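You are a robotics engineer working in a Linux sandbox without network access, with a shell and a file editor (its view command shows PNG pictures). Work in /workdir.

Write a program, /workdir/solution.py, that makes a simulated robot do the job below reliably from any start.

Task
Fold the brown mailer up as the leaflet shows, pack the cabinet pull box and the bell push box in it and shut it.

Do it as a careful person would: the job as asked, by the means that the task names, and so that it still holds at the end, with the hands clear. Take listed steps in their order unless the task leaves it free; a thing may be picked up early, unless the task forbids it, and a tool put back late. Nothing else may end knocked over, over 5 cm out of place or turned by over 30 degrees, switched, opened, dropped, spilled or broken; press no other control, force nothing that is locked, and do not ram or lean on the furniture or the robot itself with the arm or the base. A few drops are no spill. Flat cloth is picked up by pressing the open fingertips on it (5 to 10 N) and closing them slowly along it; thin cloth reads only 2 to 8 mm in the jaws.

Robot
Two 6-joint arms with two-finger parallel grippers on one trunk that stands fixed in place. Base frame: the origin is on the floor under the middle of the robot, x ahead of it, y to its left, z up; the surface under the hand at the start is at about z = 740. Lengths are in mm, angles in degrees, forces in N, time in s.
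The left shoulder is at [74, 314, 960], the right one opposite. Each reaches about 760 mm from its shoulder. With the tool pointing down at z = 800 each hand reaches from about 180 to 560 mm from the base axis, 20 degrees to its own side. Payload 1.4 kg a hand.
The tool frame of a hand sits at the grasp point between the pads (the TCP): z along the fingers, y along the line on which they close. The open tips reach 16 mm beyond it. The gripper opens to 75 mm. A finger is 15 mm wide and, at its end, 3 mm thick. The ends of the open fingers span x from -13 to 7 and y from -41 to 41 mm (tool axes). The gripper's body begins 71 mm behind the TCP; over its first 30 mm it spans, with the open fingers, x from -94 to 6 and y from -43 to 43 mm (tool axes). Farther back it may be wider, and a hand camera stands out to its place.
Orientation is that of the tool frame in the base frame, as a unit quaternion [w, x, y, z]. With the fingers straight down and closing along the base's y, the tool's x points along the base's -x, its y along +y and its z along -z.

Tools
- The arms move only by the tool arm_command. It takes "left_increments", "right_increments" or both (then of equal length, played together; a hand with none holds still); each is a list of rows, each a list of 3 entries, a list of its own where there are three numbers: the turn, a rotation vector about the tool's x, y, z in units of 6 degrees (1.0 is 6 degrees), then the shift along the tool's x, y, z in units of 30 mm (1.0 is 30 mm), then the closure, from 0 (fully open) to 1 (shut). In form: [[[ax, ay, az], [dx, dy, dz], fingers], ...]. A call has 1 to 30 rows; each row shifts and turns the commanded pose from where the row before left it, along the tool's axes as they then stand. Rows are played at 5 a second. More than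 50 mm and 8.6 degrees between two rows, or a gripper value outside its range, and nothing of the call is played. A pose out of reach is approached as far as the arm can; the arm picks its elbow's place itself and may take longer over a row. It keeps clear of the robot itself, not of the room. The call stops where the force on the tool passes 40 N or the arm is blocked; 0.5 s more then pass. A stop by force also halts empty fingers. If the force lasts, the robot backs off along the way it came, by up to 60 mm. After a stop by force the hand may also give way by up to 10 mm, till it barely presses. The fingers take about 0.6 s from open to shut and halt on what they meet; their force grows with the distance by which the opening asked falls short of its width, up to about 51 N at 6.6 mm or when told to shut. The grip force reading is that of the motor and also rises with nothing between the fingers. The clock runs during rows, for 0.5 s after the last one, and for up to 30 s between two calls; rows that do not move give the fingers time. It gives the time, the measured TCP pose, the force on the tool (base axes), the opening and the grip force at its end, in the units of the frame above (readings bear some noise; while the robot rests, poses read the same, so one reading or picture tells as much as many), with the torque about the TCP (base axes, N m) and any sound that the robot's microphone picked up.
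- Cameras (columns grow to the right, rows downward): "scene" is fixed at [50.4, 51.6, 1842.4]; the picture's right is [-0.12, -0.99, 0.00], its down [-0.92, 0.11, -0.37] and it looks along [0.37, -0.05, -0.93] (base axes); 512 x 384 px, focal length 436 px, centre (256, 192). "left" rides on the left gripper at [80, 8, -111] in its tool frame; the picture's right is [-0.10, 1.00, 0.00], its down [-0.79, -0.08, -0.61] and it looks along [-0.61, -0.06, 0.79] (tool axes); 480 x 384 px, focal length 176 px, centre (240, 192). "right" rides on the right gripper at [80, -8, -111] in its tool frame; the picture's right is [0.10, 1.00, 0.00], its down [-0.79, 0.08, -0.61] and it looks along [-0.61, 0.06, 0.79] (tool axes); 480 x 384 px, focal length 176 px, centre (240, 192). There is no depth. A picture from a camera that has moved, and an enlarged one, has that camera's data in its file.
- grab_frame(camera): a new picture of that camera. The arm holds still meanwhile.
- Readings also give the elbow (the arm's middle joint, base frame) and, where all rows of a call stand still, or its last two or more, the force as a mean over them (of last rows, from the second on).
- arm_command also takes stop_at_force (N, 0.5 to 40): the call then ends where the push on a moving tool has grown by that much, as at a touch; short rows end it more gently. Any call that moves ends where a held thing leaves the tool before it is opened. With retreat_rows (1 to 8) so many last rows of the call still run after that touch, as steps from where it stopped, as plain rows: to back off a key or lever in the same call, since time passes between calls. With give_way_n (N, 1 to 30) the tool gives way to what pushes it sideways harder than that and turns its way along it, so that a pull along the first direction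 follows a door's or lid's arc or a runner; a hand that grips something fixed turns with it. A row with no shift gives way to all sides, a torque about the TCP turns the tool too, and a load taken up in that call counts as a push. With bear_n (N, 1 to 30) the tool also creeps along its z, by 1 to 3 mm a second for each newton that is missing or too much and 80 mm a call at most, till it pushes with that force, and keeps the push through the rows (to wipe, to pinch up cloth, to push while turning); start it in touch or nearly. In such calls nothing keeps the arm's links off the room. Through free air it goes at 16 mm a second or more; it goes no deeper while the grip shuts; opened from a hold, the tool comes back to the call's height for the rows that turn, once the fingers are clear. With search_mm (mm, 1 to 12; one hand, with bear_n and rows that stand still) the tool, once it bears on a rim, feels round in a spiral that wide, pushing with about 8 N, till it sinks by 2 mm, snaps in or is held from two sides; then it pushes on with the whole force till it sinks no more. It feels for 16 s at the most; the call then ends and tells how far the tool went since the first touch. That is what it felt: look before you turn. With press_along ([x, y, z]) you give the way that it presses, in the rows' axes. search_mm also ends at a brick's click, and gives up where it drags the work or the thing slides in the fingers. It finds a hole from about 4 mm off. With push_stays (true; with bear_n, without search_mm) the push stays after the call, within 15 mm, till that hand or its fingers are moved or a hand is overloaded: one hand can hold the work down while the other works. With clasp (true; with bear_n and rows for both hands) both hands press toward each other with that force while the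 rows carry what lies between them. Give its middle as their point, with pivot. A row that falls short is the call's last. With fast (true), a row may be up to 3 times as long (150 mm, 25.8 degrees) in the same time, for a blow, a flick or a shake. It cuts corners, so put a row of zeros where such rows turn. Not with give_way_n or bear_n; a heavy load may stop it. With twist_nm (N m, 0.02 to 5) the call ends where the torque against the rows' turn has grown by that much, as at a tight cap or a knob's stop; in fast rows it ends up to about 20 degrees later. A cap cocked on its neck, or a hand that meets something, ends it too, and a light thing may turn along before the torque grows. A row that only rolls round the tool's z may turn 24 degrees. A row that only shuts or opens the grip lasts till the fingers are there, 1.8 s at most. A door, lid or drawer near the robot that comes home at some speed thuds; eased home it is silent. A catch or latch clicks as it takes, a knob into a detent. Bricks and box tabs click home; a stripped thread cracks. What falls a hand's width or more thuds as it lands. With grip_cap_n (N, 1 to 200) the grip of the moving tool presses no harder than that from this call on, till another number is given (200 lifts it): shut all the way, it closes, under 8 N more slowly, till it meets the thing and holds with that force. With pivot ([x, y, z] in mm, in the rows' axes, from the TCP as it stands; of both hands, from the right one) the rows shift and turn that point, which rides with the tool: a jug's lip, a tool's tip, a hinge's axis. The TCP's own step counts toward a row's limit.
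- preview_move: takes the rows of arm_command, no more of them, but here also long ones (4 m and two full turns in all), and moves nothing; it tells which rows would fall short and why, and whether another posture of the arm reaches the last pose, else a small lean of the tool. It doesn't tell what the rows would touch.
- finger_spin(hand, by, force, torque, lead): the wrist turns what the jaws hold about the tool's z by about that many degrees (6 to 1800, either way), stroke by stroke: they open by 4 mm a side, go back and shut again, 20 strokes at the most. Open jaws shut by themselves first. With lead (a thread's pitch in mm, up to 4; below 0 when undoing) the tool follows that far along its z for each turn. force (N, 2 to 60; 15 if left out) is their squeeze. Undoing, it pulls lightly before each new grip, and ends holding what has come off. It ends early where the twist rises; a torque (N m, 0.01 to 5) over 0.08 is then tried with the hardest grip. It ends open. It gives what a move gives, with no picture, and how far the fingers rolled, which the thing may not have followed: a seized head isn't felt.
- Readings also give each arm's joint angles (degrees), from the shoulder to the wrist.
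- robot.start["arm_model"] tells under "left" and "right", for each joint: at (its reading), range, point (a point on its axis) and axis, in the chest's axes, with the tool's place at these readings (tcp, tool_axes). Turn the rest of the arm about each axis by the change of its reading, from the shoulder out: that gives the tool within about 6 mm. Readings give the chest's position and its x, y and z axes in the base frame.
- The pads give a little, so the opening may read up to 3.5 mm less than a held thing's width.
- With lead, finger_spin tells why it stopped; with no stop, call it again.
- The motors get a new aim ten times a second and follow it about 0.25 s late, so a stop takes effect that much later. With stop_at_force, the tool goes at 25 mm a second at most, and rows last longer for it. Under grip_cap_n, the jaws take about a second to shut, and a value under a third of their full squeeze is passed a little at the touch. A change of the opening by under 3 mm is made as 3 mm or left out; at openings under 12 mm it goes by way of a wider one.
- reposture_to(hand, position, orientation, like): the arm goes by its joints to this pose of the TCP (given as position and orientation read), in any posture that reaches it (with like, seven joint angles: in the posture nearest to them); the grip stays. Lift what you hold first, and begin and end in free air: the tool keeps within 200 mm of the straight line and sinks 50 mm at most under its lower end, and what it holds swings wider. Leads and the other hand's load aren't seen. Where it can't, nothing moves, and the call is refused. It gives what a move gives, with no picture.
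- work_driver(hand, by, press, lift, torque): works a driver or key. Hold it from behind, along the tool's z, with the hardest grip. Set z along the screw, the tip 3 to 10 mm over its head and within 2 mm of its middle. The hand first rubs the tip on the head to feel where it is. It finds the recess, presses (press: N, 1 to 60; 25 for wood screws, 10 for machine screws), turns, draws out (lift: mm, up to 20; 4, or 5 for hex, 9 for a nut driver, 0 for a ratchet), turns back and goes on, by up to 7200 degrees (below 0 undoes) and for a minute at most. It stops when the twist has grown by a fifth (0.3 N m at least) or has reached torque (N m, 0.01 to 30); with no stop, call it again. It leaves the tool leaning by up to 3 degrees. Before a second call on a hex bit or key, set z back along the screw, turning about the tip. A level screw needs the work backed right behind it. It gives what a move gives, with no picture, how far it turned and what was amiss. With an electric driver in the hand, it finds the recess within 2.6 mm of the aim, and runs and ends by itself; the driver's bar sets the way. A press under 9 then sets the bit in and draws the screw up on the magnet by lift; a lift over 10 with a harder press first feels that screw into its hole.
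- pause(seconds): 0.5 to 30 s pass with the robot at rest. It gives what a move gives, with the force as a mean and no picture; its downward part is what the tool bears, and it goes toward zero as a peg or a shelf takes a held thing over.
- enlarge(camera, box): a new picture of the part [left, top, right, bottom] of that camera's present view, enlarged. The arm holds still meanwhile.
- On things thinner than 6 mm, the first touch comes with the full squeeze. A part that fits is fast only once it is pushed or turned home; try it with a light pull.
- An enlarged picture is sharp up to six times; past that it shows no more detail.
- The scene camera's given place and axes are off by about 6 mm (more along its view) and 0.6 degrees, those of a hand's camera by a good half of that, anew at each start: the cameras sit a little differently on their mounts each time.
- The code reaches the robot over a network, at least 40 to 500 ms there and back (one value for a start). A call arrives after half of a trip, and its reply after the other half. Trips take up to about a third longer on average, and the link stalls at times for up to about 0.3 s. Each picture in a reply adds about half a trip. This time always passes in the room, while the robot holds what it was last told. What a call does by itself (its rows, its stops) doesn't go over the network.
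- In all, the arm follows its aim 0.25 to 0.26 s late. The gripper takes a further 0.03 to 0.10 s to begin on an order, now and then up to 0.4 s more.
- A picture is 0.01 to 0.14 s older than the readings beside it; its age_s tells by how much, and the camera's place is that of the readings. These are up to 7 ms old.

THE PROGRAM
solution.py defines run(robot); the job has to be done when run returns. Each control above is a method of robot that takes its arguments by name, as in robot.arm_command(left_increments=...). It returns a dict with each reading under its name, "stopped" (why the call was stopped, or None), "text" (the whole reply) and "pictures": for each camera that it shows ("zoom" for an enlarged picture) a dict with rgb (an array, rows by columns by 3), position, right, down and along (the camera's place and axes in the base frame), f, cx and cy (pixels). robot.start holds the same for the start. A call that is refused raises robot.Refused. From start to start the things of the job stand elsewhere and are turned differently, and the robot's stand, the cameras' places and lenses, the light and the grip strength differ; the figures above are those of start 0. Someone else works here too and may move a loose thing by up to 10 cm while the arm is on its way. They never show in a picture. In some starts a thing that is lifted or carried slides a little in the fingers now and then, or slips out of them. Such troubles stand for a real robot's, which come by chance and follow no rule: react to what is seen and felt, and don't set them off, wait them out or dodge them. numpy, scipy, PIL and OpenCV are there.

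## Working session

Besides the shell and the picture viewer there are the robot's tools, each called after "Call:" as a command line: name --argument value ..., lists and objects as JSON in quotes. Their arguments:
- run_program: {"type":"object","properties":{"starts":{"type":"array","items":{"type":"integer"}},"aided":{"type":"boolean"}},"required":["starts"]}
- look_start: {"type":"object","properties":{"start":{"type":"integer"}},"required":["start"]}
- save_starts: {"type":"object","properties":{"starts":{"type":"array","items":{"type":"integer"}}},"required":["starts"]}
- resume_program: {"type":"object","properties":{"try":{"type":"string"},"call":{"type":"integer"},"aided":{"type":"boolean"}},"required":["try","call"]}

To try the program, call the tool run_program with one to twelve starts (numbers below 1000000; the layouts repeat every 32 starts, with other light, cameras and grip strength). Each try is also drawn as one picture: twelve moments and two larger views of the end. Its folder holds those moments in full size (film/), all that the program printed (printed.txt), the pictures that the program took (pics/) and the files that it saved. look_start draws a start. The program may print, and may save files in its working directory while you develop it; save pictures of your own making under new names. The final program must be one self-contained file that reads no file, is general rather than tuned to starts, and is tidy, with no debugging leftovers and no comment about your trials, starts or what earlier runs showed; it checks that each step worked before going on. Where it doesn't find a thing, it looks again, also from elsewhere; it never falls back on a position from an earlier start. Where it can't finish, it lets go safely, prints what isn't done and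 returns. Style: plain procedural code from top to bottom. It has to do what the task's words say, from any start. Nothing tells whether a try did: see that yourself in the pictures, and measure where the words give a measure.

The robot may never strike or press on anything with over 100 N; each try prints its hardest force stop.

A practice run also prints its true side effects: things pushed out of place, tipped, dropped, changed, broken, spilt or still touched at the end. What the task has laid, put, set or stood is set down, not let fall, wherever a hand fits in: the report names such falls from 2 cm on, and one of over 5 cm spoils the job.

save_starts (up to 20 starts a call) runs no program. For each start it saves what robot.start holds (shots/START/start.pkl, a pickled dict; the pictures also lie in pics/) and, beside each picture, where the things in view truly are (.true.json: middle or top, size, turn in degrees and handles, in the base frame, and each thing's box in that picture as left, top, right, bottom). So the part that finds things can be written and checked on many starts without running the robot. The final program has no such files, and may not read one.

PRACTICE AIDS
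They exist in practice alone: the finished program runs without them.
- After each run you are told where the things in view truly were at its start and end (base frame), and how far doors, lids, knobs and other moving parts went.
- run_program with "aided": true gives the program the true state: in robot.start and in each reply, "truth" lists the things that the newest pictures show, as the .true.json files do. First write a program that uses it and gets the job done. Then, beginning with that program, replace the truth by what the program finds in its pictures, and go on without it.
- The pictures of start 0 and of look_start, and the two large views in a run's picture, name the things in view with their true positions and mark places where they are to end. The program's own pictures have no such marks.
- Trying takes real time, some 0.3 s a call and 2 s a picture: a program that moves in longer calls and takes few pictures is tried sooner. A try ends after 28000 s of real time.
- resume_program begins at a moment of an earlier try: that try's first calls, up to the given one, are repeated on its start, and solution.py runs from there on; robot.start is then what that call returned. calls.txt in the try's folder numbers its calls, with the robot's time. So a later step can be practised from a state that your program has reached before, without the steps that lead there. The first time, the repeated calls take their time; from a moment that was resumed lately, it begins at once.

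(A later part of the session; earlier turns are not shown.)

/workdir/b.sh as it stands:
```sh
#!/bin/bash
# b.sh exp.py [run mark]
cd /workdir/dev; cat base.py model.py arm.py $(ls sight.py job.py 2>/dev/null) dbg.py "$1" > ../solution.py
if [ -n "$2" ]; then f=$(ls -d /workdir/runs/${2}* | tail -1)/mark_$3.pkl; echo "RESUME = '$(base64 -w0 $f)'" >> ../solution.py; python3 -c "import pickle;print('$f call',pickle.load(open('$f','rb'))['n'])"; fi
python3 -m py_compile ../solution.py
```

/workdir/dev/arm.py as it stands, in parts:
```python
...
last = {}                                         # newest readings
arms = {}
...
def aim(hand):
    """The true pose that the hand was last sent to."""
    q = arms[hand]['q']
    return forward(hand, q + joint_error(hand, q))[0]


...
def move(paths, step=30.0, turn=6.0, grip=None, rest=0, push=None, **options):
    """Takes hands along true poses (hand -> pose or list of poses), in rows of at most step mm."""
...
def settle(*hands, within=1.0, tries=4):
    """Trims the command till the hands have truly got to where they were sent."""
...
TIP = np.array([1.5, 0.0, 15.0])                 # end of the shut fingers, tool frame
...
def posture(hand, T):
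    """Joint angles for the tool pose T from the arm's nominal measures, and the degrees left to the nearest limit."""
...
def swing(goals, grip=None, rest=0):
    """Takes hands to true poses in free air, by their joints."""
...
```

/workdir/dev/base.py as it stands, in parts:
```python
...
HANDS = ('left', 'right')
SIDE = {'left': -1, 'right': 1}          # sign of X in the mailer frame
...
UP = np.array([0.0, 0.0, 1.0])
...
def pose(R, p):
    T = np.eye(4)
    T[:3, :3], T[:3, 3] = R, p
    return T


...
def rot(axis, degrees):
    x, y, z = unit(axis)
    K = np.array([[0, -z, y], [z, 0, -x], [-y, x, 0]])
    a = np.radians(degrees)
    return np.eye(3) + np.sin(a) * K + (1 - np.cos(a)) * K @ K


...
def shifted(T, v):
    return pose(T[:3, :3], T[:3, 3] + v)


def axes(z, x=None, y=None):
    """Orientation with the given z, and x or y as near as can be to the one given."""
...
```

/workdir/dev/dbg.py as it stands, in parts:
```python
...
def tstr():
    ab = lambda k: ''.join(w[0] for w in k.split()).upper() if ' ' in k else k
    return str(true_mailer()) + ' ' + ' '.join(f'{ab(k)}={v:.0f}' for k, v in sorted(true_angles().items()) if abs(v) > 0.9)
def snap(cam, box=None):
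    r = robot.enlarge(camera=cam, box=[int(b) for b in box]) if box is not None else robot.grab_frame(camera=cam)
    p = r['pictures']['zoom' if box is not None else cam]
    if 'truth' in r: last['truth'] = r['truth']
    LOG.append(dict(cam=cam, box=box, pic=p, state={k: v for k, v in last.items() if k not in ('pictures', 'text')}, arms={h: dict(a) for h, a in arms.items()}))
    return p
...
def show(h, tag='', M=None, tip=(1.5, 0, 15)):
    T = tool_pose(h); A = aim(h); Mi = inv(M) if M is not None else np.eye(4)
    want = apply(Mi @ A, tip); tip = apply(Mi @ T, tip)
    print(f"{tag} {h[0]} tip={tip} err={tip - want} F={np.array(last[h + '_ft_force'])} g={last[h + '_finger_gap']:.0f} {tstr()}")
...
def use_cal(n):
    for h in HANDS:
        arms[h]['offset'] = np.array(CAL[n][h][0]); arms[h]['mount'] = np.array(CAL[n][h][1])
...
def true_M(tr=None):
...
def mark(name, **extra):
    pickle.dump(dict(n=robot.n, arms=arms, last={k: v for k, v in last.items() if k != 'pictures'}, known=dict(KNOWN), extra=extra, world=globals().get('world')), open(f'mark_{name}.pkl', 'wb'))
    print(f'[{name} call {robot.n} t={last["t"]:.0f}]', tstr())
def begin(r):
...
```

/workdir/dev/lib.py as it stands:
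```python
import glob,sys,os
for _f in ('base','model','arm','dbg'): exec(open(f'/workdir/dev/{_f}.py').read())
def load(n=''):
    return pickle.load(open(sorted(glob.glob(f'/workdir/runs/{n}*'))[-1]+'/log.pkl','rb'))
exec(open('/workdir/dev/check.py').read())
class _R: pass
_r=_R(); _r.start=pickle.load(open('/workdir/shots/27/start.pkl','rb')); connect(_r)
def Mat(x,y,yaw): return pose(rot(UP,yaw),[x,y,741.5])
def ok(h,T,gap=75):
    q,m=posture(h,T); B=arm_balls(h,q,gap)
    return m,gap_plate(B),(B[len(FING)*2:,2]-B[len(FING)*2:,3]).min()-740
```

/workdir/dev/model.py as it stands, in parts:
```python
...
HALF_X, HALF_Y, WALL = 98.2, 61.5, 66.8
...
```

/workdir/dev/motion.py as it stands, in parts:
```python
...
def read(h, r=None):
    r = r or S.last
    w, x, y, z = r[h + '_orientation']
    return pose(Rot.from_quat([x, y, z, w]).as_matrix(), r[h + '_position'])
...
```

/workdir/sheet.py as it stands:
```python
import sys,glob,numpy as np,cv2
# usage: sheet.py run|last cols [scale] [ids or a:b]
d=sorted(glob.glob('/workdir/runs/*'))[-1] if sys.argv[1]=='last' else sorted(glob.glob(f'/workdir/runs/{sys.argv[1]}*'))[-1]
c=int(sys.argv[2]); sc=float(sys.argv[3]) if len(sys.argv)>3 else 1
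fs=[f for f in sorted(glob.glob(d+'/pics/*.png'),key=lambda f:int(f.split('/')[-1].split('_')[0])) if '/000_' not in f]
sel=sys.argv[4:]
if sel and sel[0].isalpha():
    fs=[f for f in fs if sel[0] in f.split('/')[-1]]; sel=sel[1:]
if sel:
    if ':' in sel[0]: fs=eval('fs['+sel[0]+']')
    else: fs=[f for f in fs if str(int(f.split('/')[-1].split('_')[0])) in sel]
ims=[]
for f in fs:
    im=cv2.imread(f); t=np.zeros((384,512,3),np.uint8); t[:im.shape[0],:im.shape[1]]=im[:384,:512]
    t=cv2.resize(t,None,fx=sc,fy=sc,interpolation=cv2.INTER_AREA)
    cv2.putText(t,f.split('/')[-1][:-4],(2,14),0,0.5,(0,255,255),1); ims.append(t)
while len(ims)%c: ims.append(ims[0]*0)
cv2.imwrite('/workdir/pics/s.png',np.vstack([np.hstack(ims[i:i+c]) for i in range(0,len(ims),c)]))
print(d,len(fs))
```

```bash
cd /workdir
cat > dev/job.py <<'EOF'


# ---------------------------------------------------------------- poses about the mailer
world = {'M': np.eye(4), 'angles': {}}
FLIP_X, FLIP_Y = np.diag([-1.0, 1, 1, 1]), np.diag([1.0, -1, 1, 1])


def slant(heading, dip, roll=90):
    """Tool pointing toward heading (degrees from X) and down by dip; roll turns the camera up from below."""
    z = rot(UP, heading) @ rot([0, 1, 0], dip) @ [1, 0, 0]
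    below = rot(UP, heading) @ rot([0, 1, 0], dip) @ [0, 0, -1]
    return axes(z, x=rot(z, roll) @ below)


def at(hand, R, point, tip=TIP):
    """Pose with the tip at a point of the mailer frame; given for the right hand, mirrored for the left."""
    T = pose(R, np.asarray(point, float) - R @ tip)
    return world['M'] @ (T if hand == 'right' else FLIP_X @ T @ FLIP_Y)


def own(hand, v):
    """A vector of the right hand's version of the mailer frame, in the base frame."""
    return world['M'][:3, :3] @ (np.asarray(v, float) * [SIDE[hand], 1, 1])


def hold(hand, R, x, y, force=20):
    """Presses the shut fingers on the mailer's floor."""
    arms[hand]['tip'] = TIP
    swing({hand: at(hand, R, [x, y, 90])}, grip=1)
    move({hand: at(hand, R, [x, y, 8])}, step=15, rest=1)
    move({hand: at(hand, R, [x, y, 1])}, step=4)
    move({hand: aim(hand)}, push={hand: -force * UP})


def let_go(hand, height=100):
    move({hand: aim(hand)}, push={hand: 0 * UP})
    move({hand: shifted(aim(hand), height * UP)}, step=20)


def rest_pose(hand):
    return pose(axes([0, 0, -1], x=[-1, 0, 0]), [270, -SIDE[hand] * 380, 950])


def prise(hand, hinge, out, length, camera, lean, top=38):
    """Bends a flat panel up: one finger bears behind its crease, the other lifts its edge. True if the edge was held."""
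    out, hinge = np.array([*out, 0.0]), np.array([*hinge, 1.5])
    gap = min(75, length + 11)
    camera = np.array([*camera, 0.0])
    flat = rot(np.cross(UP, camera), lean) @ axes([0, 0, -1], x=camera)
    s = np.sign(flat[:, 1] @ out)
    heel = np.array([7 if lean < 0 else -4, -s * gap / 2, 15])
    place = lambda a, up=0: at(hand, rot(np.cross(out, UP), a) @ flat, hinge + (length + 4.5 - gap) * out + up * UP, heel)
    bear = lambda share: np.array([heel[0], share * heel[1] * SIDE[hand], 15])
    swing({hand: place(-3, 60)}, grip=1 - gap / 75)
    move({hand: place(-3, 7)}, step=15, rest=2)
    settle(hand)
    arms[hand]['tip'] = bear(0)
    move({hand: place(-3)}, step=3)
    move({hand: place(-3)}, push={hand: -8 * UP}, rest=1)
    arms[hand]['tip'] = bear(0.4)
    move({hand: place(-3)}, push={hand: -18 * UP}, rest=1)
    move({hand: place(-3)}, grip=1, rest=7, grip_cap_n=12)
    before = last[hand + '_finger_gap']
    arms[hand]['tip'] = bear(1)
    move({hand: place(top)}, turn=3, rest=1)
    held = last[hand + '_finger_gap'] > length - 8
    print('  prise', before, last[hand + '_finger_gap'], tstr())
    move({hand: aim(hand)}, grip=0, rest=2)
    move({hand: aim(hand)}, push={hand: 0 * UP})
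    move({hand: place(top / 2, 60)}, step=15)
    return held
EOF
cat > t.py <<'EOF'
exec(open('/workdir/dev/lib.py').read()); exec(open('/workdir/dev/job.py').read())
print(slant(180,45).round(2), slant(180,45,-90).round(2))
def ab(hand,hinge,out,length,camera,lean,top):
    out, hinge = np.array([*out, 0.0]), np.array([*hinge, 1.5]); gap=min(75,length+11); camera=np.array([*camera,0.])
    flat = rot(np.cross(UP, camera), lean) @ axes([0, 0, -1], x=camera); s = np.sign(flat[:, 1] @ out)
    heel = np.array([7 if lean < 0 else -4, -s * gap / 2, 15])
    return [at(hand, rot(np.cross(out, UP), a) @ flat, hinge + (length + 4.5 - gap) * out, heel) for a in (-3,top/2,top)]
for Mx in ((400,18,-85),(380,20,-90),(420,20,-90),(400,20,-75)):
  world['M']=Mat(*Mx); print(Mx)
  for name,a in (('front',('right',(45,-61.5),(0,-1),66.2,(1,0))),('inner',('right',(172,0),(1,0),63.8,(0,-1))),('linner',('left',(172,0),(1,0),63.8,(0,-1))),('lwing',('left',(87.1,200),(1,0),57.1,(0,-1))),('lwing2',('left',(87.1,200),(1,0),57.1,(0,1)))):
    print(name,[(lean,np.min([ok(a[0],T) for T in ab(*a,lean,40)],0).round().tolist()) for lean in (-28,-14,0,14,28)])
EOF
python3 t.py
```

```text
[[ 0.  -0.7 -0.7]
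 [-1.  -0.   0. ]
 [-0.   0.7 -0.7]] [[ 0.   0.7 -0.7]
 [ 1.  -0.   0. ]
 [-0.  -0.7 -0.7]]
(400, 18, -85)
front [(-28, [-32.0, 17.0, 31.0]), (-14, [-27.0, 24.0, 51.0]), (0, [-13.0, 48.0, 69.0]), (14, [3.0, 73.0, 67.0]), (28, [16.0, 81.0, 55.0])]
inner [(-28, [-28.0, 23.0, 30.0]), (-14, [-20.0, 28.0, 50.0]), (0, [16.0, 82.0, 69.0]), (14, [39.0, 109.0, 67.0]), (28, [41.0, 97.0, 55.0])]
linner [(-28, [-29.0, 24.0, 28.0]), (-14, [-2.0, 67.0, 50.0]), (0, [19.0, 93.0, 69.0]), (14, [37.0, 81.0, 67.0]), (28, [34.0, 72.0, 55.0])]
lwing [(-28, [-114.0, 27.0, 35.0]), (-14, [-95.0, 30.0, 50.0]), (0, [-69.0, 33.0, 65.0]), (14, [-42.0, 34.0, 62.0]), (28, [-12.0, 32.0, 55.0])]
lwing2 [(-28, [-39.0, 77.0, 26.0]), (-14, [-38.0, 29.0, 48.0]), (0, [-40.0, 31.0, 66.0]), (14, [-61.0, 31.0, 64.0]), (28, [-84.0, 30.0, 51.0])]
(380, 20, -90)
front [(-28, [-31.0, 17.0, 30.0]), (-14, [-26.0, 24.0, 50.0]), (0, [-3.0, 66.0, 69.0]), (14, [13.0, 69.0, 67.0]), (28, [28.0, 61.0, 55.0])]
inner [(-28, [-29.0, 22.0, 29.0]), (-14, [-6.0, 59.0, 50.0]), (0, [16.0, 89.0, 69.0]), (14, [35.0, 77.0, 67.0]), (28, [36.0, 67.0, 55.0])]
linner [(-28, [-23.0, 33.0, 28.0]), (-14, [3.0, 72.0, 50.0]), (0, [24.0, 104.0, 69.0]), (14, [43.0, 77.0, 67.0]), (28, [33.0, 67.0, 55.0])]
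lwing [(-28, [-110.0, 26.0, 35.0]), (-14, [-91.0, 29.0, 50.0]), (0, [-63.0, 32.0, 65.0]), (14, [-35.0, 33.0, 63.0]), (28, [-4.0, 32.0, 55.0])]
lwing2 [(-28, [-43.0, 84.0, 26.0]), (-14, [-42.0, 55.0, 48.0]), (0, [-44.0, 31.0, 66.0]), (14, [-55.0, 31.0, 64.0]), (28, [-79.0, 29.0, 51.0])]
(420, 20, -90)
front [(-28, [-33.0, 18.0, 31.0]), (-14, [-27.0, 25.0, 51.0]), (0, [-22.0, 29.0, 69.0]), (14, [2.0, 67.0, 67.0]), (28, [18.0, 85.0, 55.0])]
inner [(-28, [-29.0, 24.0, 31.0]), (-14, [-21.0, 28.0, 50.0]), (0, [10.0, 75.0, 69.0]), (14, [32.0, 112.0, 67.0]), (28, [41.0, 103.0, 55.0])]
linner [(-28, [-28.0, 25.0, 30.0]), (-14, [-12.0, 45.0, 50.0]), (0, [18.0, 86.0, 69.0]), (14, [41.0, 116.0, 67.0]), (28, [41.0, 103.0, 55.0])]
lwing [(-28, [-129.0, 26.0, 36.0]), (-14, [-109.0, 30.0, 50.0]), (0, [-80.0, 32.0, 64.0]), (14, [-52.0, 33.0, 62.0]), (28, [-20.0, 32.0, 55.0])]
lwing2 [(-28, [-45.0, 71.0, 26.0]), (-14, [-43.0, 29.0, 48.0]), (0, [-46.0, 32.0, 65.0]), (14, [-73.0, 31.0, 63.0]), (28, [-97.0, 29.0, 50.0])]
(400, 20, -75)
front [(-28, [-32.0, 16.0, 30.0]), (-14, [-28.0, 24.0, 51.0]), (0, [-26.0, 28.0, 69.0]), (14, [-7.0, 61.0, 67.0]), (28, [2.0, 74.0, 55.0])]
inner [(-28, [-35.0, 23.0, 31.0]), (-14, [-16.0, 28.0, 50.0]), (0, [20.0, 78.0, 69.0]), (14, [46.0, 119.0, 67.0]), (28, [44.0, 125.0, 55.0])]
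linner [(-28, [-13.0, 55.0, 28.0]), (-14, [1.0, 76.0, 50.0]), (0, [16.0, 71.0, 69.0]), (14, [29.0, 50.0, 67.0]), (28, [28.0, 50.0, 55.0])]
lwing [(-28, [-100.0, 27.0, 34.0]), (-14, [-83.0, 31.0, 50.0]), (0, [-60.0, 33.0, 65.0]), (14, [-36.0, 34.0, 63.0]), (28, [-10.0, 33.0, 55.0])]
lwing2 [(-28, [-28.0, 76.0, 26.0]), (-14, [-29.0, 41.0, 48.0]), (0, [-33.0, 32.0, 66.0]), (14, [-52.0, 32.0, 64.0]), (28, [-73.0, 31.0, 52.0])]
```

```bash
cd /workdir; cat >> dev/job.py <<'EOF'


def crease_torque(angle, length=190):
    """N mm that a crease takes while it is being bent to that angle."""
    return (13 * min(1, angle / 15) + 0.36 * angle) * 4.0 * length / 190


def raise_wall(hand, sy, heading):
    """Gets under the ear of the front (sy -1) or back (sy 1) wall and folds the wall well past upright."""
    R = slant(heading, 30)
    def spot(a, x, r=42):
        a = np.radians(a)
        return [x, sy * (HALF_Y + r * np.cos(a) + 5 * np.sin(a)), max(1.0, r * np.sin(a) - 5 * np.cos(a))]
    arms[hand]['tip'] = TIP
    swing({hand: at(hand, R, [172, sy * 97, 60])}, grip=1)
    move({hand: at(hand, R, [172, sy * 97, 6])}, step=15, rest=1)
    settle(hand)
    move({hand: at(hand, R, [165, sy * 97, 1.5])}, step=4)
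    move({hand: at(hand, R, [130, sy * 97, 1.5])}, step=6)
    move({hand: at(hand, R, [96, sy * 100, 2])}, step=6, rest=1)
    show(hand, 'under', world['M']); snap(hand)
    for a, x in ((20, 92), (40, 88), (60, 74), (90, 70), (115, 70), (135, 70), (148, 70)):
        force = crease_torque(a) / 42 * np.array([0, -sy * np.sin(np.radians(a)), np.cos(np.radians(a))])
        move({hand: at(hand, R, spot(a, x))}, step=7, push={hand: own(hand, force)})
        show(hand, str(a), world['M'])
    move({hand: at(hand, R, spot(90, 70))}, step=10, push={hand: 0 * UP})
    move({hand: at(hand, R, spot(55, 90))}, step=10)
    move({hand: at(hand, R, [190, sy * 105, 60])}, step=20)
EOF
cat > dev/e15.py <<'EOF'
def see():
    swing({h:rest_pose(h) for h in HANDS}); snap('scene'); world['M']=true_M(); print('see',tstr())
def run(r):
    S=begin(r); use_cal(27)
    if S is None:
        see()
        for a in (('right',(94.9,-88),(1,0),56.7,(0,-1),10),('right',(172,0),(1,0),63.8,(0,-1),18),('left',(94.9,88),(1,0),56.7,(0,-1),28),('left',(172,0),(1,0),63.8,(0,-1),18)):
            if a[0]=='left': swing({'right':rest_pose('right')})
            for k in range(3):
                if prise(*a): break
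        see(); mark('prised')
    hold('left',slant(180,58),30,20)
    raise_wall('right',-1,140); let_go('left'); see(); mark('front')
    hold('right',slant(150,55),35,-15)
    raise_wall('left',1,180); let_go('right'); see(); mark('back')
EOF
./b.sh e15.py; python3 dry.py 27 | grep -v '^[0-9u]'
```

```text
see 400,18,741,-85,0 
  prise 0.0 0.0 400,18,741,-85,0 
  prise 0.0 0.0 400,18,741,-85,0 
  prise 0.0 0.0 400,18,741,-85,0 
  prise 0.0 0.0 400,18,741,-85,0 
  prise 0.0 0.0 400,18,741,-85,0 
  prise 0.0 0.0 400,18,741,-85,0 
  prise 0.0 0.0 400,18,741,-85,0 
  prise 0.0 0.0 400,18,741,-85,0 
  prise 0.0 0.0 400,18,741,-85,0 
  prise 0.0 0.0 400,18,741,-85,0 
  prise 0.0 0.0 400,18,741,-85,0 
  prise 0.0 0.0 400,18,741,-85,0 
see 400,18,741,-85,0 
[prised call 126 t=236] 400,18,741,-85,0 
  !! call 129 arms,plate,jl,jr [252.   1.  62.  13.]  
  !! call 130 arms,plate,jl,jr [249.  16.  62.  15.]  
  !! call 131 arms,plate,jl,jr [246.  19.  62.  17.]  
  !! call 132 arms,plate,jl,jr [217.   4.  62.   6.]  
out of reach right [302. -97. 751.] 4 [ 17.  55. 160. -88.  58.  69.]
  !! call 133 arms,plate,jl,jr [188.   0.  62.   2.]  [ 17.  57. 158. -86.  58.  66.]
  !! call 134 arms,plate,jl,jr [173.  -1.  62.  -1.]  [ 18.  52. 160. -89.  59.  68.]
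  !! call 135 arms,plate,jl,jr [164.   1.  62.   2.]  [ 19.  46. 159. -83.  60.  68.]
  !! call 136 arms,plate,jl,jr [143.  17.  62.   7.]  
  !! call 142 arms,plate,jl,jr [155.   9.  62.  12.]  
  !! call 143 arms,plate,jl,jr [190.   3.  62.  12.]  
  !! call 144 arms,plate,jl,jr [245.   3.  61.  15.]  
  !! call 145 arms,plate,jl,jr [239.   3.  51.  15.]  
  !! call 146 arms,plate,jl,jr [287.  18.  18.  16.]  
see 400,18,741,-85,0 
[front call 150 t=277] 400,18,741,-85,0 
see 400,18,741,-85,0 
[back call 174 t=318] 400,18,741,-85,0 
dry ok, t= 317.6
```

```bash
cd /workdir; cat > t.py <<'EOF'
exec(open('/workdir/dev/lib.py').read()); exec(open('/workdir/dev/job.py').read())
for Mx in ((400,18,-85),(400,0,-90),(430,0,-90),(430,0,-80)):
  world['M']=Mat(*Mx); print(Mx)
  for h in HANDS:
    print(h,[(hd,dip,np.min([ok(h,at(h,slant(hd,dip),p),0) for p in ([172,-97,60],[172,-97,2],[96,-100,2],[70,-65,42],[70,-30,25])],0).round().tolist()[:2]) for hd in (150,165,180) for dip in (30,40)])
    print('  back',[(hd,dip,np.min([ok(h,at(h,slant(hd,dip),p),0) for p in ([172,97,60],[172,97,2],[96,100,2],[70,65,42],[70,30,25])],0).round().tolist()[:2]) for hd in (165,180,190) for dip in (30,)])
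EOF
python3 t.py
```

```text
(400, 18, -85)
left [(150, 30, [-5.0, -20.0]), (150, 40, [11.0, -21.0]), (165, 30, [20.0, -14.0]), (165, 40, [21.0, -13.0]), (180, 30, [28.0, 9.0]), (180, 40, [34.0, 9.0])]
  back [(165, 30, [30.0, 94.0]), (180, 30, [28.0, 76.0]), (190, 30, [11.0, 56.0])]
right [(150, 30, [17.0, 9.0]), (150, 40, [22.0, 11.0]), (165, 30, [28.0, 30.0]), (165, 40, [34.0, 31.0]), (180, 30, [29.0, 58.0]), (180, 40, [38.0, 57.0])]
  back [(165, 30, [29.0, 80.0]), (180, 30, [4.0, 47.0]), (190, 30, [-18.0, 24.0])]
(400, 0, -90)
left [(150, 30, [6.0, -11.0]), (150, 40, [17.0, -9.0]), (165, 30, [26.0, 7.0]), (165, 40, [27.0, 8.0]), (180, 30, [28.0, 33.0]), (180, 40, [38.0, 33.0])]
  back [(165, 30, [30.0, 88.0]), (180, 30, [19.0, 65.0]), (190, 30, [-4.0, 24.0])]
right [(150, 30, [6.0, -11.0]), (150, 40, [17.0, -9.0]), (165, 30, [26.0, 7.0]), (165, 40, [27.0, 8.0]), (180, 30, [28.0, 33.0]), (180, 40, [38.0, 33.0])]
  back [(165, 30, [30.0, 88.0]), (180, 30, [19.0, 65.0]), (190, 30, [-4.0, 24.0])]
(430, 0, -90)
left [(150, 30, [16.0, 19.0]), (150, 40, [23.0, 21.0]), (165, 30, [29.0, 37.0]), (165, 40, [35.0, 38.0]), (180, 30, [28.0, 63.0]), (180, 40, [38.0, 63.0])]
  back [(165, 30, [30.0, 80.0]), (180, 30, [4.0, 48.0]), (190, 30, [-18.0, 24.0])]
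right [(150, 30, [16.0, 19.0]), (150, 40, [23.0, 21.0]), (165, 30, [29.0, 37.0]), (165, 40, [35.0, 38.0]), (180, 30, [28.0, 63.0]), (180, 40, [38.0, 63.0])]
  back [(165, 30, [30.0, 80.0]), (180, 30, [4.0, 47.0]), (190, 30, [-18.0, 24.0])]
(430, 0, -80)
left [(150, 30, [-5.0, -19.0]), (150, 40, [9.0, -15.0]), (165, 30, [17.0, -4.0]), (165, 40, [21.0, -3.0]), (180, 30, [29.0, 16.0]), (180, 40, [34.0, 17.0])]
  back [(165, 30, [33.0, 93.0]), (180, 30, [28.0, 81.0]), (190, 30, [17.0, 63.0])]
right [(150, 30, [30.0, 60.0]), (150, 40, [35.0, 63.0]), (165, 30, [28.0, 85.0]), (165, 40, [38.0, 80.0]), (180, 30, [28.0, 90.0]), (180, 40, [38.0, 104.0])]
  back [(165, 30, [5.0, 49.0]), (180, 30, [-30.0, 25.0]), (190, 30, [-49.0, 25.0])]
```

```bash
cd /workdir; python3 - <<'EOF'
import re
s=open('dev/job.py').read()
i=s.index('def raise_wall')
s=s[:i]+'''def raise_wall(hand, sy):
    """Gets under the ear of the front (sy -1) or back (sy 1) wall and folds the wall well past upright."""
    def spot(a, x, r=42):
        R = slant(178, 30) if sy > 0 else slant(np.interp(a, [30, 90], [175, 135]), np.interp(a, [30, 60, 115], [30, 40, 62]))
        a = np.radians(a)
        return at(hand, R, [x, sy * (HALF_Y + r * np.cos(a) + 5 * np.sin(a)), max(1.5, r * np.sin(a) - 5 * np.cos(a))])
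    arms[hand]['tip'] = TIP
    swing({hand: shifted(spot(0, 172, 34), 60 * UP)}, grip=1)
    move({hand: shifted(spot(0, 172, 34), 5 * UP)}, step=15, rest=1)
    settle(hand)
    move({hand: [spot(0, 165, 34), spot(0, 130, 34), spot(0, 96, 38)]}, step=6, rest=1)
    show(hand, 'under', world['M']); snap(hand)
    for a, x in ((20, 92), (40, 88), (60, 74), (90, 70), (115, 70), (135, 70), (148, 70)):
        force = crease_torque(a) / 42 * np.array([0, -sy * np.sin(np.radians(a)), np.cos(np.radians(a))])
        move({hand: spot(a, x)}, step=7, turn=4, push={hand: own(hand, force)})
        show(hand, str(a), world['M'])
    move({hand: spot(90, 70)}, step=10, push={hand: 0 * UP})
    move({hand: spot(60, 90)}, step=10)
    move({hand: shifted(spot(50, 190), 40 * UP)}, step=20)
'''
open('dev/job.py','w').write(s)
EOF
sed -i "s/raise_wall('right',-1,140)/raise_wall('right',-1)/; s/raise_wall('left',1,180)/raise_wall('left',1)/" dev/e15.py
./b.sh e15.py; python3 dry.py 27 | grep -v '^[0-9u]' | grep -v prise
```

```text
see 400,18,741,-85,0 
see 400,18,741,-85,0 
see 400,18,741,-85,0 
[front call 148 t=275] 400,18,741,-85,0 
see 400,18,741,-85,0 
[back call 170 t=314] 400,18,741,-85,0 
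dry ok, t= 313.6
```

Call:
run_program --starts '[27]' --aided true

```text
start 27: the program ran to its end; ended at 222 s after 121 calls; force stops 0; side effects: none; picture: runs/027_start27/film.png
truly, at the start (base frame, mm): brown mailer middle [400.0, 18.0, 741.0], turned -85.0 degrees; cabinet pull box middle [483.0, 303.0, 750.0], turned 154.0 degrees; brown mailer inside top [404.0, 18.0, 743.0], turned -85.0 degrees; bell push box middle [556.0, -218.0, 750.0], turned -144.0 degrees; brown mailer left inner wall middle [384.0, 223.0, 741.0], turned to 0.0 degrees (shut 90.0, open 0.0); brown mailer right inner wall middle [417.0, -186.0, 741.0], turned to 0.0 degrees (shut 90.0, open 0.0); brown mailer left wall top middle [387.0, 186.0, 741.0], turned to 0.0 degrees (shut 90.0, open 0.0); brown mailer right wall top middle [414.0, -150.0, 741.0], turned to 0.0 degrees (shut 90.0, open 0.0); leaflet middle [755.0, -404.0, 873.0], turned -91.0 degrees; brown mailer left outer wall middle [390.0, 150.0, 741.0], turned to 0.0 degrees (shut 90.0, open 0.0); brown mailer right front ear middle [317.0, -112.0, 741.0], turned to -0.0 degrees (shut 90.0, open 0.0)
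truly, at the end (base frame, mm): brown mailer middle [403.0, 28.0, 743.0], turned -87.0 degrees; cabinet pull box middle [486.0, 227.0, 750.0], turned 146.0 degrees; brown mailer inside top [407.0, 28.0, 744.0], turned -87.0 degrees; bell push box middle [556.0, -218.0, 750.0], turned -144.0 degrees; brown mailer left inner wall middle [391.0, 228.0, 767.0], turned to 23.1 degrees (shut 90.0, open 0.0); brown mailer left wall top middle [393.0, 196.0, 750.0], turned to 1.9 degrees (shut 90.0, open 0.0); brown mailer left front ear middle [302.0, 145.0, 744.0], turned to 0.0 degrees (shut 90.0, open 0.0); brown mailer left outer wall middle [395.0, 160.0, 746.0], turned to 4.7 degrees (shut 90.0, open 0.0); brown mailer right inner wall middle [415.0, -176.0, 751.0], turned to 16.8 degrees (shut 90.0, open 0.0); brown mailer right front ear middle [316.0, -94.0, 760.0], turned to 40.2 degrees (shut 90.0, open 0.0); brown mailer right wall top middle [413.0, -141.0, 742.0], turned to -0.9 degrees (shut 90.0, open 0.0); brown mailer left back ear middle [489.0, 155.0, 749.0], turned to 11.7 degrees (shut 90.0, open 0.0); brown mailer right outer wall middle [411.0, -104.0, 742.0], turned to 0.3 degrees (shut 90.0, open 0.0); brown mailer front wall middle [308.0, 22.0, 743.0], turned to 0.1 degrees (shut 90.0, open 0.0); brown mailer right back ear middle [504.0, -89.0, 742.0], turned to 0.1 degrees (shut 90.0, open 0.0); brown mailer left lid wing middle [585.0, 151.0, 744.0], turned to 0.1 degrees (shut 90.0, open 0.0)
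truly, parts that move: brown mailer left inner wall turns from 90 (shut) to 0 (open) degrees: 0 at the start, 0 to 50 on the way, 23.1 at the end; brown mailer right inner wall turns from 90 (shut) to 0 (open) degrees: 0 at the start, 0 to 39.6 on the way, 16.8 at the end; brown mailer left wall top turns from 90 (shut) to 0 (open) degrees: 0 at the start, -1 to 1.9 on the way, 1.9 at the end; brown mailer right wall top turns from 90 (shut) to 0 (open) degrees: 0 at the start, -1.4 to 4.5 on the way, -0.9 at the end; brown mailer left outer wall turns from 90 (shut) to 0 (open) degrees: 0 at the start, 0 to 7.2 on the way, 4.7 at the end; brown mailer right front ear turns from 90 (shut) to 0 (open) degrees: -0 at the start, -0 to 96.5 on the way, 40.2 at the end; brown mailer left front ear turns from 90 (shut) to 0 (open) degrees: -0 at the start, -0 to -0 on the way, 0 at the end; brown mailer right outer wall turns from 90 (shut) to 0 (open) degrees: 0 at the start, 0 to 0.3 on the way, 0.3 at the end
 RFE=41
  prise 66.9 61.6 399,15,742,-85,0 RFE=12 RI=40
  prise 56.0 53.5 399,19,742,-85,0 LBE=41
  prise 54.0 54.0 398,17,742,-85,0 LBE=12 LI=40 RI=15
  prise 61.6 60.2 398,18,742,-85,0 LBE=12 LI=50 RI=15
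see 398,18,742,-85,0 LBE=12 LI=21 RFE=12 RI=15
[prised call 70 t=140] 398,18,742,-85,0 LBE=12 LI=21 RFE=12 RI=15
under r tip=[125.5 -91.3   1.1] err=[29.5  8.2 -0.4] F=[ -0.9 -24.3   7.8] g=0 400,28,741,-86,0 LBE=12 LI=21 RFE=15 RI=12 RT=-1
20 r tip=[118.5 -93.1   3.5] err=[26.5  9.6 -6.2] F=[  1.6 -19.3   1.3] g=0 401,35,741,-86,0 LBE=12 LI=21 RFE=17 RI=15
40 r tip=[104.8 -86.6  23.2] err=[16.8 10.3  0.1] F=[  0.3 -11.9   2.1] g=0 401,35,741,-86,0 LBE=12 LI=21 RFE=43 RI=33 RT=4
60 r tip=[ 74.5 -70.6  42.8] err=[ 0.5 16.3  8.9] F=[ 2.7 -1.9 -2.7] g=0 401,35,741,-86,0 front=1 LBE=12 LI=21 RFE=96 RI=17
90 r tip=[ 68.2 -35.   60.9] err=[-1.8 31.5 18.9] F=[-0.4 -1.  -3.9] g=0 401,35,741,-86,0 LBE=12 RFE=48 RI=17
115 r tip=[ 70.3 -14.1  52.9] err=[ 0.3 34.2 12.7] F=[-3.1 -4.2  1.2] g=0 401,35,741,-86,0 LBE=12 RFE=48 RI=17
135 r tip=[ 76.8 -19.2  31. ] err=[ 6.8 16.2 -2.2] F=[-5.1 -1.2  0. ] g=0 401,35,741,-86,0 LBE=12 RFE=48 RI=17
148 r tip=[ 81.5 -23.   17. ] err=[11.5  5.5 -9.5] F=[-4.7 -1.2  1.5] g=0 401,35,741,-86,0 LBE=12 RFE=48 RI=17
see 402,28,742,-86,0 LBE=12 LI=21 RFE=40 RI=17
[front call 95 t=181] 402,28,742,-86,0 LBE=12 LI=21 RFE=40 RI=17
under l tip=[-93.6 101.9  12.6] err=[ 2.4  2.4 11.1] F=[4.3 5.6 7.1] g=0 403,28,741,-87,0 LBE=12 LI=23 LO=7 LT=2 RFE=40
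20 l tip=[-79.7  95.8  14.4] err=[12.3 -6.8  4.7] F=[-4.7 -0.1  1.5] g=0 403,28,741,-87,0 LBE=12 LI=23 LO=7 LT=2 RFE=40
40 l tip=[-79.2  80.6  16.5] err=[  8.8 -16.2  -6.7] F=[ 6.7  1.7 -2.5] g=0 403,28,741,-87,0 LBE=12 LI=23 LO=7 LT=2 RFE=40
60 l tip=[-65.8  60.4  20.4] err=[  8.2 -26.5 -13.5] F=[ 6.3  2.4 -3.3] g=0 403,28,741,-87,0 LBE=12 LI=23 LO=7 LT=2 RFE=40
90 l tip=[-63.   31.3  22.4] err=[  7.  -35.2 -19.6] F=[ 5.3  1.7 -3. ] g=0 403,28,741,-87,0 LBE=12 LI=23 LO=7 LT=2 RFE=40 RI=17
115 l tip=[-65.3  15.3  18.3] err=[  4.7 -33.  -21.9] F=[ 5.4  2.2 -1.5] g=0 403,28,741,-87,0 LBE=12 LI=23 LO=7 LT=2 RFE=40 RI=17
135 l tip=[-66.4  11.1  11.2] err=[  3.6 -24.2 -22. ] F=[5.4 1.8 0. ] g=0 403,28,741,-87,0 LBE=12 LI=23 LO=7 LT=2 RFE=40 RI=17
148 l tip=[-67.4  10.5   6.7] err=[  2.6 -18.  -19.8] F=[1.1 2.9 9.8] g=1 403,28,741,-87,0 LBE=12 LI=23 LO=6 LT=2 RFE=40 RI=17
see 403,28,743,-87,0 LBE=12 LI=23 LO=5 LT=2 RFE=40 RI=17
[back call 121 t=222] 403,28,743,-87,0 LBE=12 LI=23 LO=5 LT=2 RFE=40 RI=17
```

```bash
cd /workdir; python3 sheet.py last 3 1; ls runs/027_start27/film runs/027_start27/pics; python3 -c "
import cv2,glob
print([cv2.imread(f).shape for f in sorted(glob.glob('/workdir/runs/027_start27/film/*.png'))][:2])"
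```

```text
/workdir/runs/027_start27 6
runs/027_start27/film:
00_0s.png
01_13s.png
02_34s.png
03_51s.png
04_68s.png
05_89s.png
06_111s.png
07_136s.png
08_160s.png
09_181s.png
10_203s.png
11_222s.png

runs/027_start27/pics:
000_left.json
000_left.png
000_right.json
000_right.png
000_scene.json
000_scene.png
002_scene.json
002_scene.png
089_scene.json
089_scene.png
102_right.json
102_right.png
118_scene.json
118_scene.png
131_left.json
131_left.png
147_scene.json
147_scene.png
[(400, 640, 3), (400, 640, 3)]
```

View /workdir/pics/s.png

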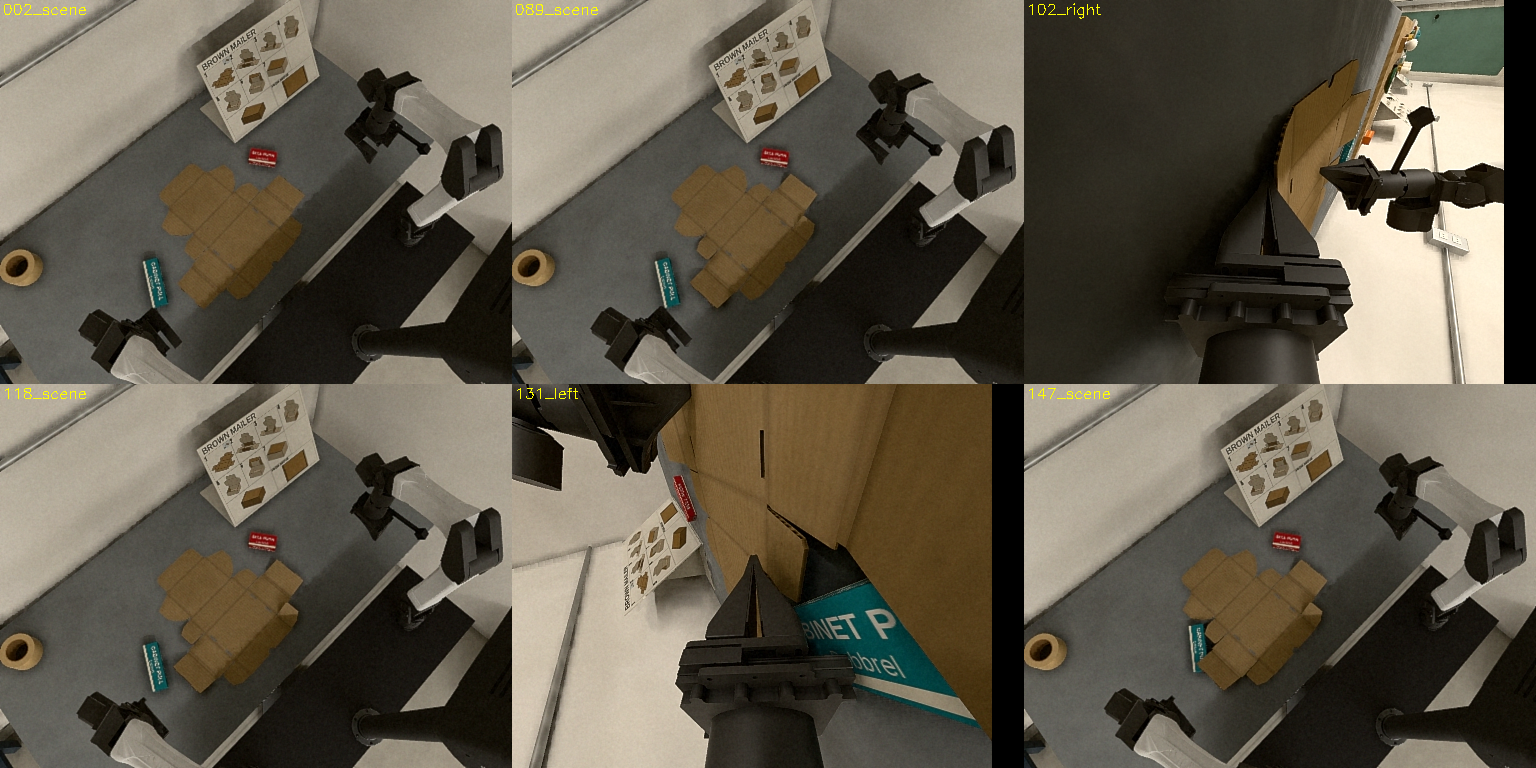

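```bash
cd /workdir; head -3 runs/027_start27/printed.txt
python3 - <<'EOF'
s=open('dev/job.py').read()
i=s.index('def raise_wall')
s=s[:i]+'''def raise_wall(hand, sy):
    """Gets under the ear of the front (sy -1) or back (sy 1) wall and folds the wall well past upright."""
    def spot(a, x, r=42, up=0):
        R = slant(178, 30) if sy > 0 else slant(np.interp(a, [30, 90], [175, 135]), np.interp(a, [30, 60, 115], [35, 40, 62]))
        a = np.radians(a)
        return at(hand, R, [x, sy * (HALF_Y + r * np.cos(a) + 5 * np.sin(a)), up + max(1.5, r * np.sin(a) - 5 * np.cos(a))])
    arms[hand]['tip'] = TIP
    swing({hand: spot(0, 168, 34, 60)}, grip=1)
    move({hand: spot(0, 168, 34, 5)}, step=15, rest=1)
    settle(hand)
    move({hand: [spot(0, 162, 34), spot(0, 138, 34)]}, step=6, rest=1); show(hand, 'in', world['M'])
    move({hand: [spot(0, 128, 36, 22)]}, step=6, rest=1); show(hand, 'up', world['M'])
    move({hand: [spot(0, 104, 42, 5), spot(0, 92, 46)]}, step=5, rest=1)
    show(hand, 'under', world['M']); snap(hand)
    move({hand: spot(0, 80, 46)}, step=5, rest=1); show(hand, 'wedge', world['M'])
    for a, x in ((20, 80), (40, 78), (60, 70), (90, 70), (115, 70), (135, 70), (148, 70)):
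        force = crease_torque(a) / 42 * np.array([0, -sy * np.sin(np.radians(a)), np.cos(np.radians(a))])
        move({hand: spot(a, x)}, step=7, turn=4, push={hand: own(hand, force)})
        show(hand, str(a), world['M'])
    move({hand: spot(90, 70)}, step=10, push={hand: 0 * UP})
    move({hand: spot(60, 90)}, step=10)
    move({hand: shifted(spot(50, 190), 40 * UP)}, step=20)


def grasp_pose(P, flip, lean, height=7):
    """Tool pose over a box lying at P (x along its length), the jaws across it."""
    R = rot([0, 1, 0], lean) @ axes([0, 0, -1], x=[flip, 0, 0])
    return P @ pose(R, [0, 0, height] - R @ TIP)


def best_grasp(hand, places):
    options = [(flip, lean) for flip in (1, -1) for lean in (0, -12, 12, -24, 24, -34, 34)]
    score = lambda o: min(15, *[posture(hand, grasp_pose(P, *o))[1] for P in places]) - abs(o[1]) / 10
    return max(options, key=score)


def carry(hand, start, goal):
    how = best_grasp(hand, [start, goal])
    A, B = grasp_pose(start, *how), grasp_pose(goal, *how)
    swing({hand: shifted(A, 70 * UP)}, grip=0)
    move({hand: shifted(A, 25 * UP)}, step=20, rest=1)
    settle(hand)
    move({hand: A}, step=10, rest=1)
    move({hand: A}, grip=1, rest=6, grip_cap_n=15)
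    print('  carry', how, last[hand + '_finger_gap'])
    move({hand: [shifted(A, 30 * UP), shifted(B, 30 * UP)]}, step=20)
    move({hand: B}, step=8, rest=1)
    move({hand: B}, grip=0, rest=3)
    move({hand: shifted(B, 80 * UP)}, step=20)
'''
open('dev/job.py','w').write(s)
EOF
cat > dev/e15.py <<'EOF'
def see():
    swing({h:rest_pose(h) for h in HANDS}); snap('scene'); world['M']=true_M(); print('see',tstr())
def item(n):
    t=[t for t in last['truth'] if t['name'].startswith(n)][0]
    return pose(rot(UP,t['yaw']),[*t['centre'][:2],740])
def run(r):
    S=begin(r); use_cal(27)
    if S is None:
        see()
        carry('left',item('cabinet'),pose(rot(UP,180),[450,420,740]))
        for a in (('left',(94.9,88),(1,0),56.7,(0,-1),28,52),('right',(94.9,-88),(1,0),56.7,(0,-1),10,52)):
            if a[0]=='right': swing({'left':rest_pose('left')})
            for k in range(3):
                if prise(*a): break
        see(); mark('prised')
    hold('left',slant(180,58),30,20)
    raise_wall('right',-1); let_go('left'); see(); mark('front')
    hold('right',slant(150,55),35,-15)
    raise_wall('left',1); let_go('right'); see(); mark('back')
EOF
./b.sh e15.py; python3 dry.py 27 | grep -v '^[0-9uiw]' | grep -v prise
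```

```text
see 400,18,741,-85,0 
  prise 58.5 52.9 400,16,742,-85,0 RFE=41
  prise 66.9 61.6 399,15,742,-85,0 RFE=12 RI=40
see 400,18,741,-85,0 
  carry (1, 0) 0.0
  !! call 49 arms,plate,jl,jr [194.  25.  18.   1.]  [ 54.  66.  65.  87. 130.  54.]
  !! call 59 arms,plate,jl,jr [194.  25.  18.   1.]  [ 54.  66.  65.  87. 130.  54.]
  !! call 69 arms,plate,jl,jr [194.  25.  18.   1.]  [ 54.  66.  65.  87. 130.  54.]
see 400,18,741,-85,0 
see 400,18,741,-85,0 
[front call 98 t=190] 400,18,741,-85,0 
see 400,18,741,-85,0 
[back call 123 t=233] 400,18,741,-85,0 
dry ok, t= 233.3
```

```bash
cd /workdir; sed -i 's/(0,-1),10,52)/(0,-1),18,52)/' dev/e15.py; ./b.sh e15.py; python3 dry.py 27 | grep '!!\|ok\|reach'
```

```text
  !! call 41 arms,plate,jl,jr [377.  12.  18.  22.]  
  !! call 42 arms,plate,jl,jr [378.  12.  18.  44.]  
  !! call 49 arms,plate,jl,jr [199.  18.  18.   9.]  
  !! call 50 arms,plate,jl,jr [220.   7.  18.  17.]  
  !! call 51 arms,plate,jl,jr [295.  16.  18.  41.]  
  !! call 52 arms,plate,jl,jr [380.  12.  18.  44.]  
  !! call 59 arms,plate,jl,jr [199.  18.  18.   9.]  
  !! call 60 arms,plate,jl,jr [220.   7.  18.  17.]  
  !! call 61 arms,plate,jl,jr [295.  16.  18.  41.]  
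  !! call 62 arms,plate,jl,jr [380.  12.  18.  44.]  
  !! call 69 arms,plate,jl,jr [199.  18.  18.   9.]  
  !! call 70 arms,plate,jl,jr [220.   7.  18.  17.]  
dry ok, t= 233.3
```

```bash
cd /workdir; sed -i 's/(0,-1),18,52)/(0,-1),11,45)/' dev/e15.py; ./b.sh e15.py; python3 dry.py 27 | grep '!!\|ok\|reach'
```

```text
  !! call 50 arms,plate,jl,jr [241.  20.  18.  20.]  
  !! call 60 arms,plate,jl,jr [241.  20.  18.  20.]  
  !! call 70 arms,plate,jl,jr [241.  20.  18.  20.]  
dry ok, t= 230.5
```

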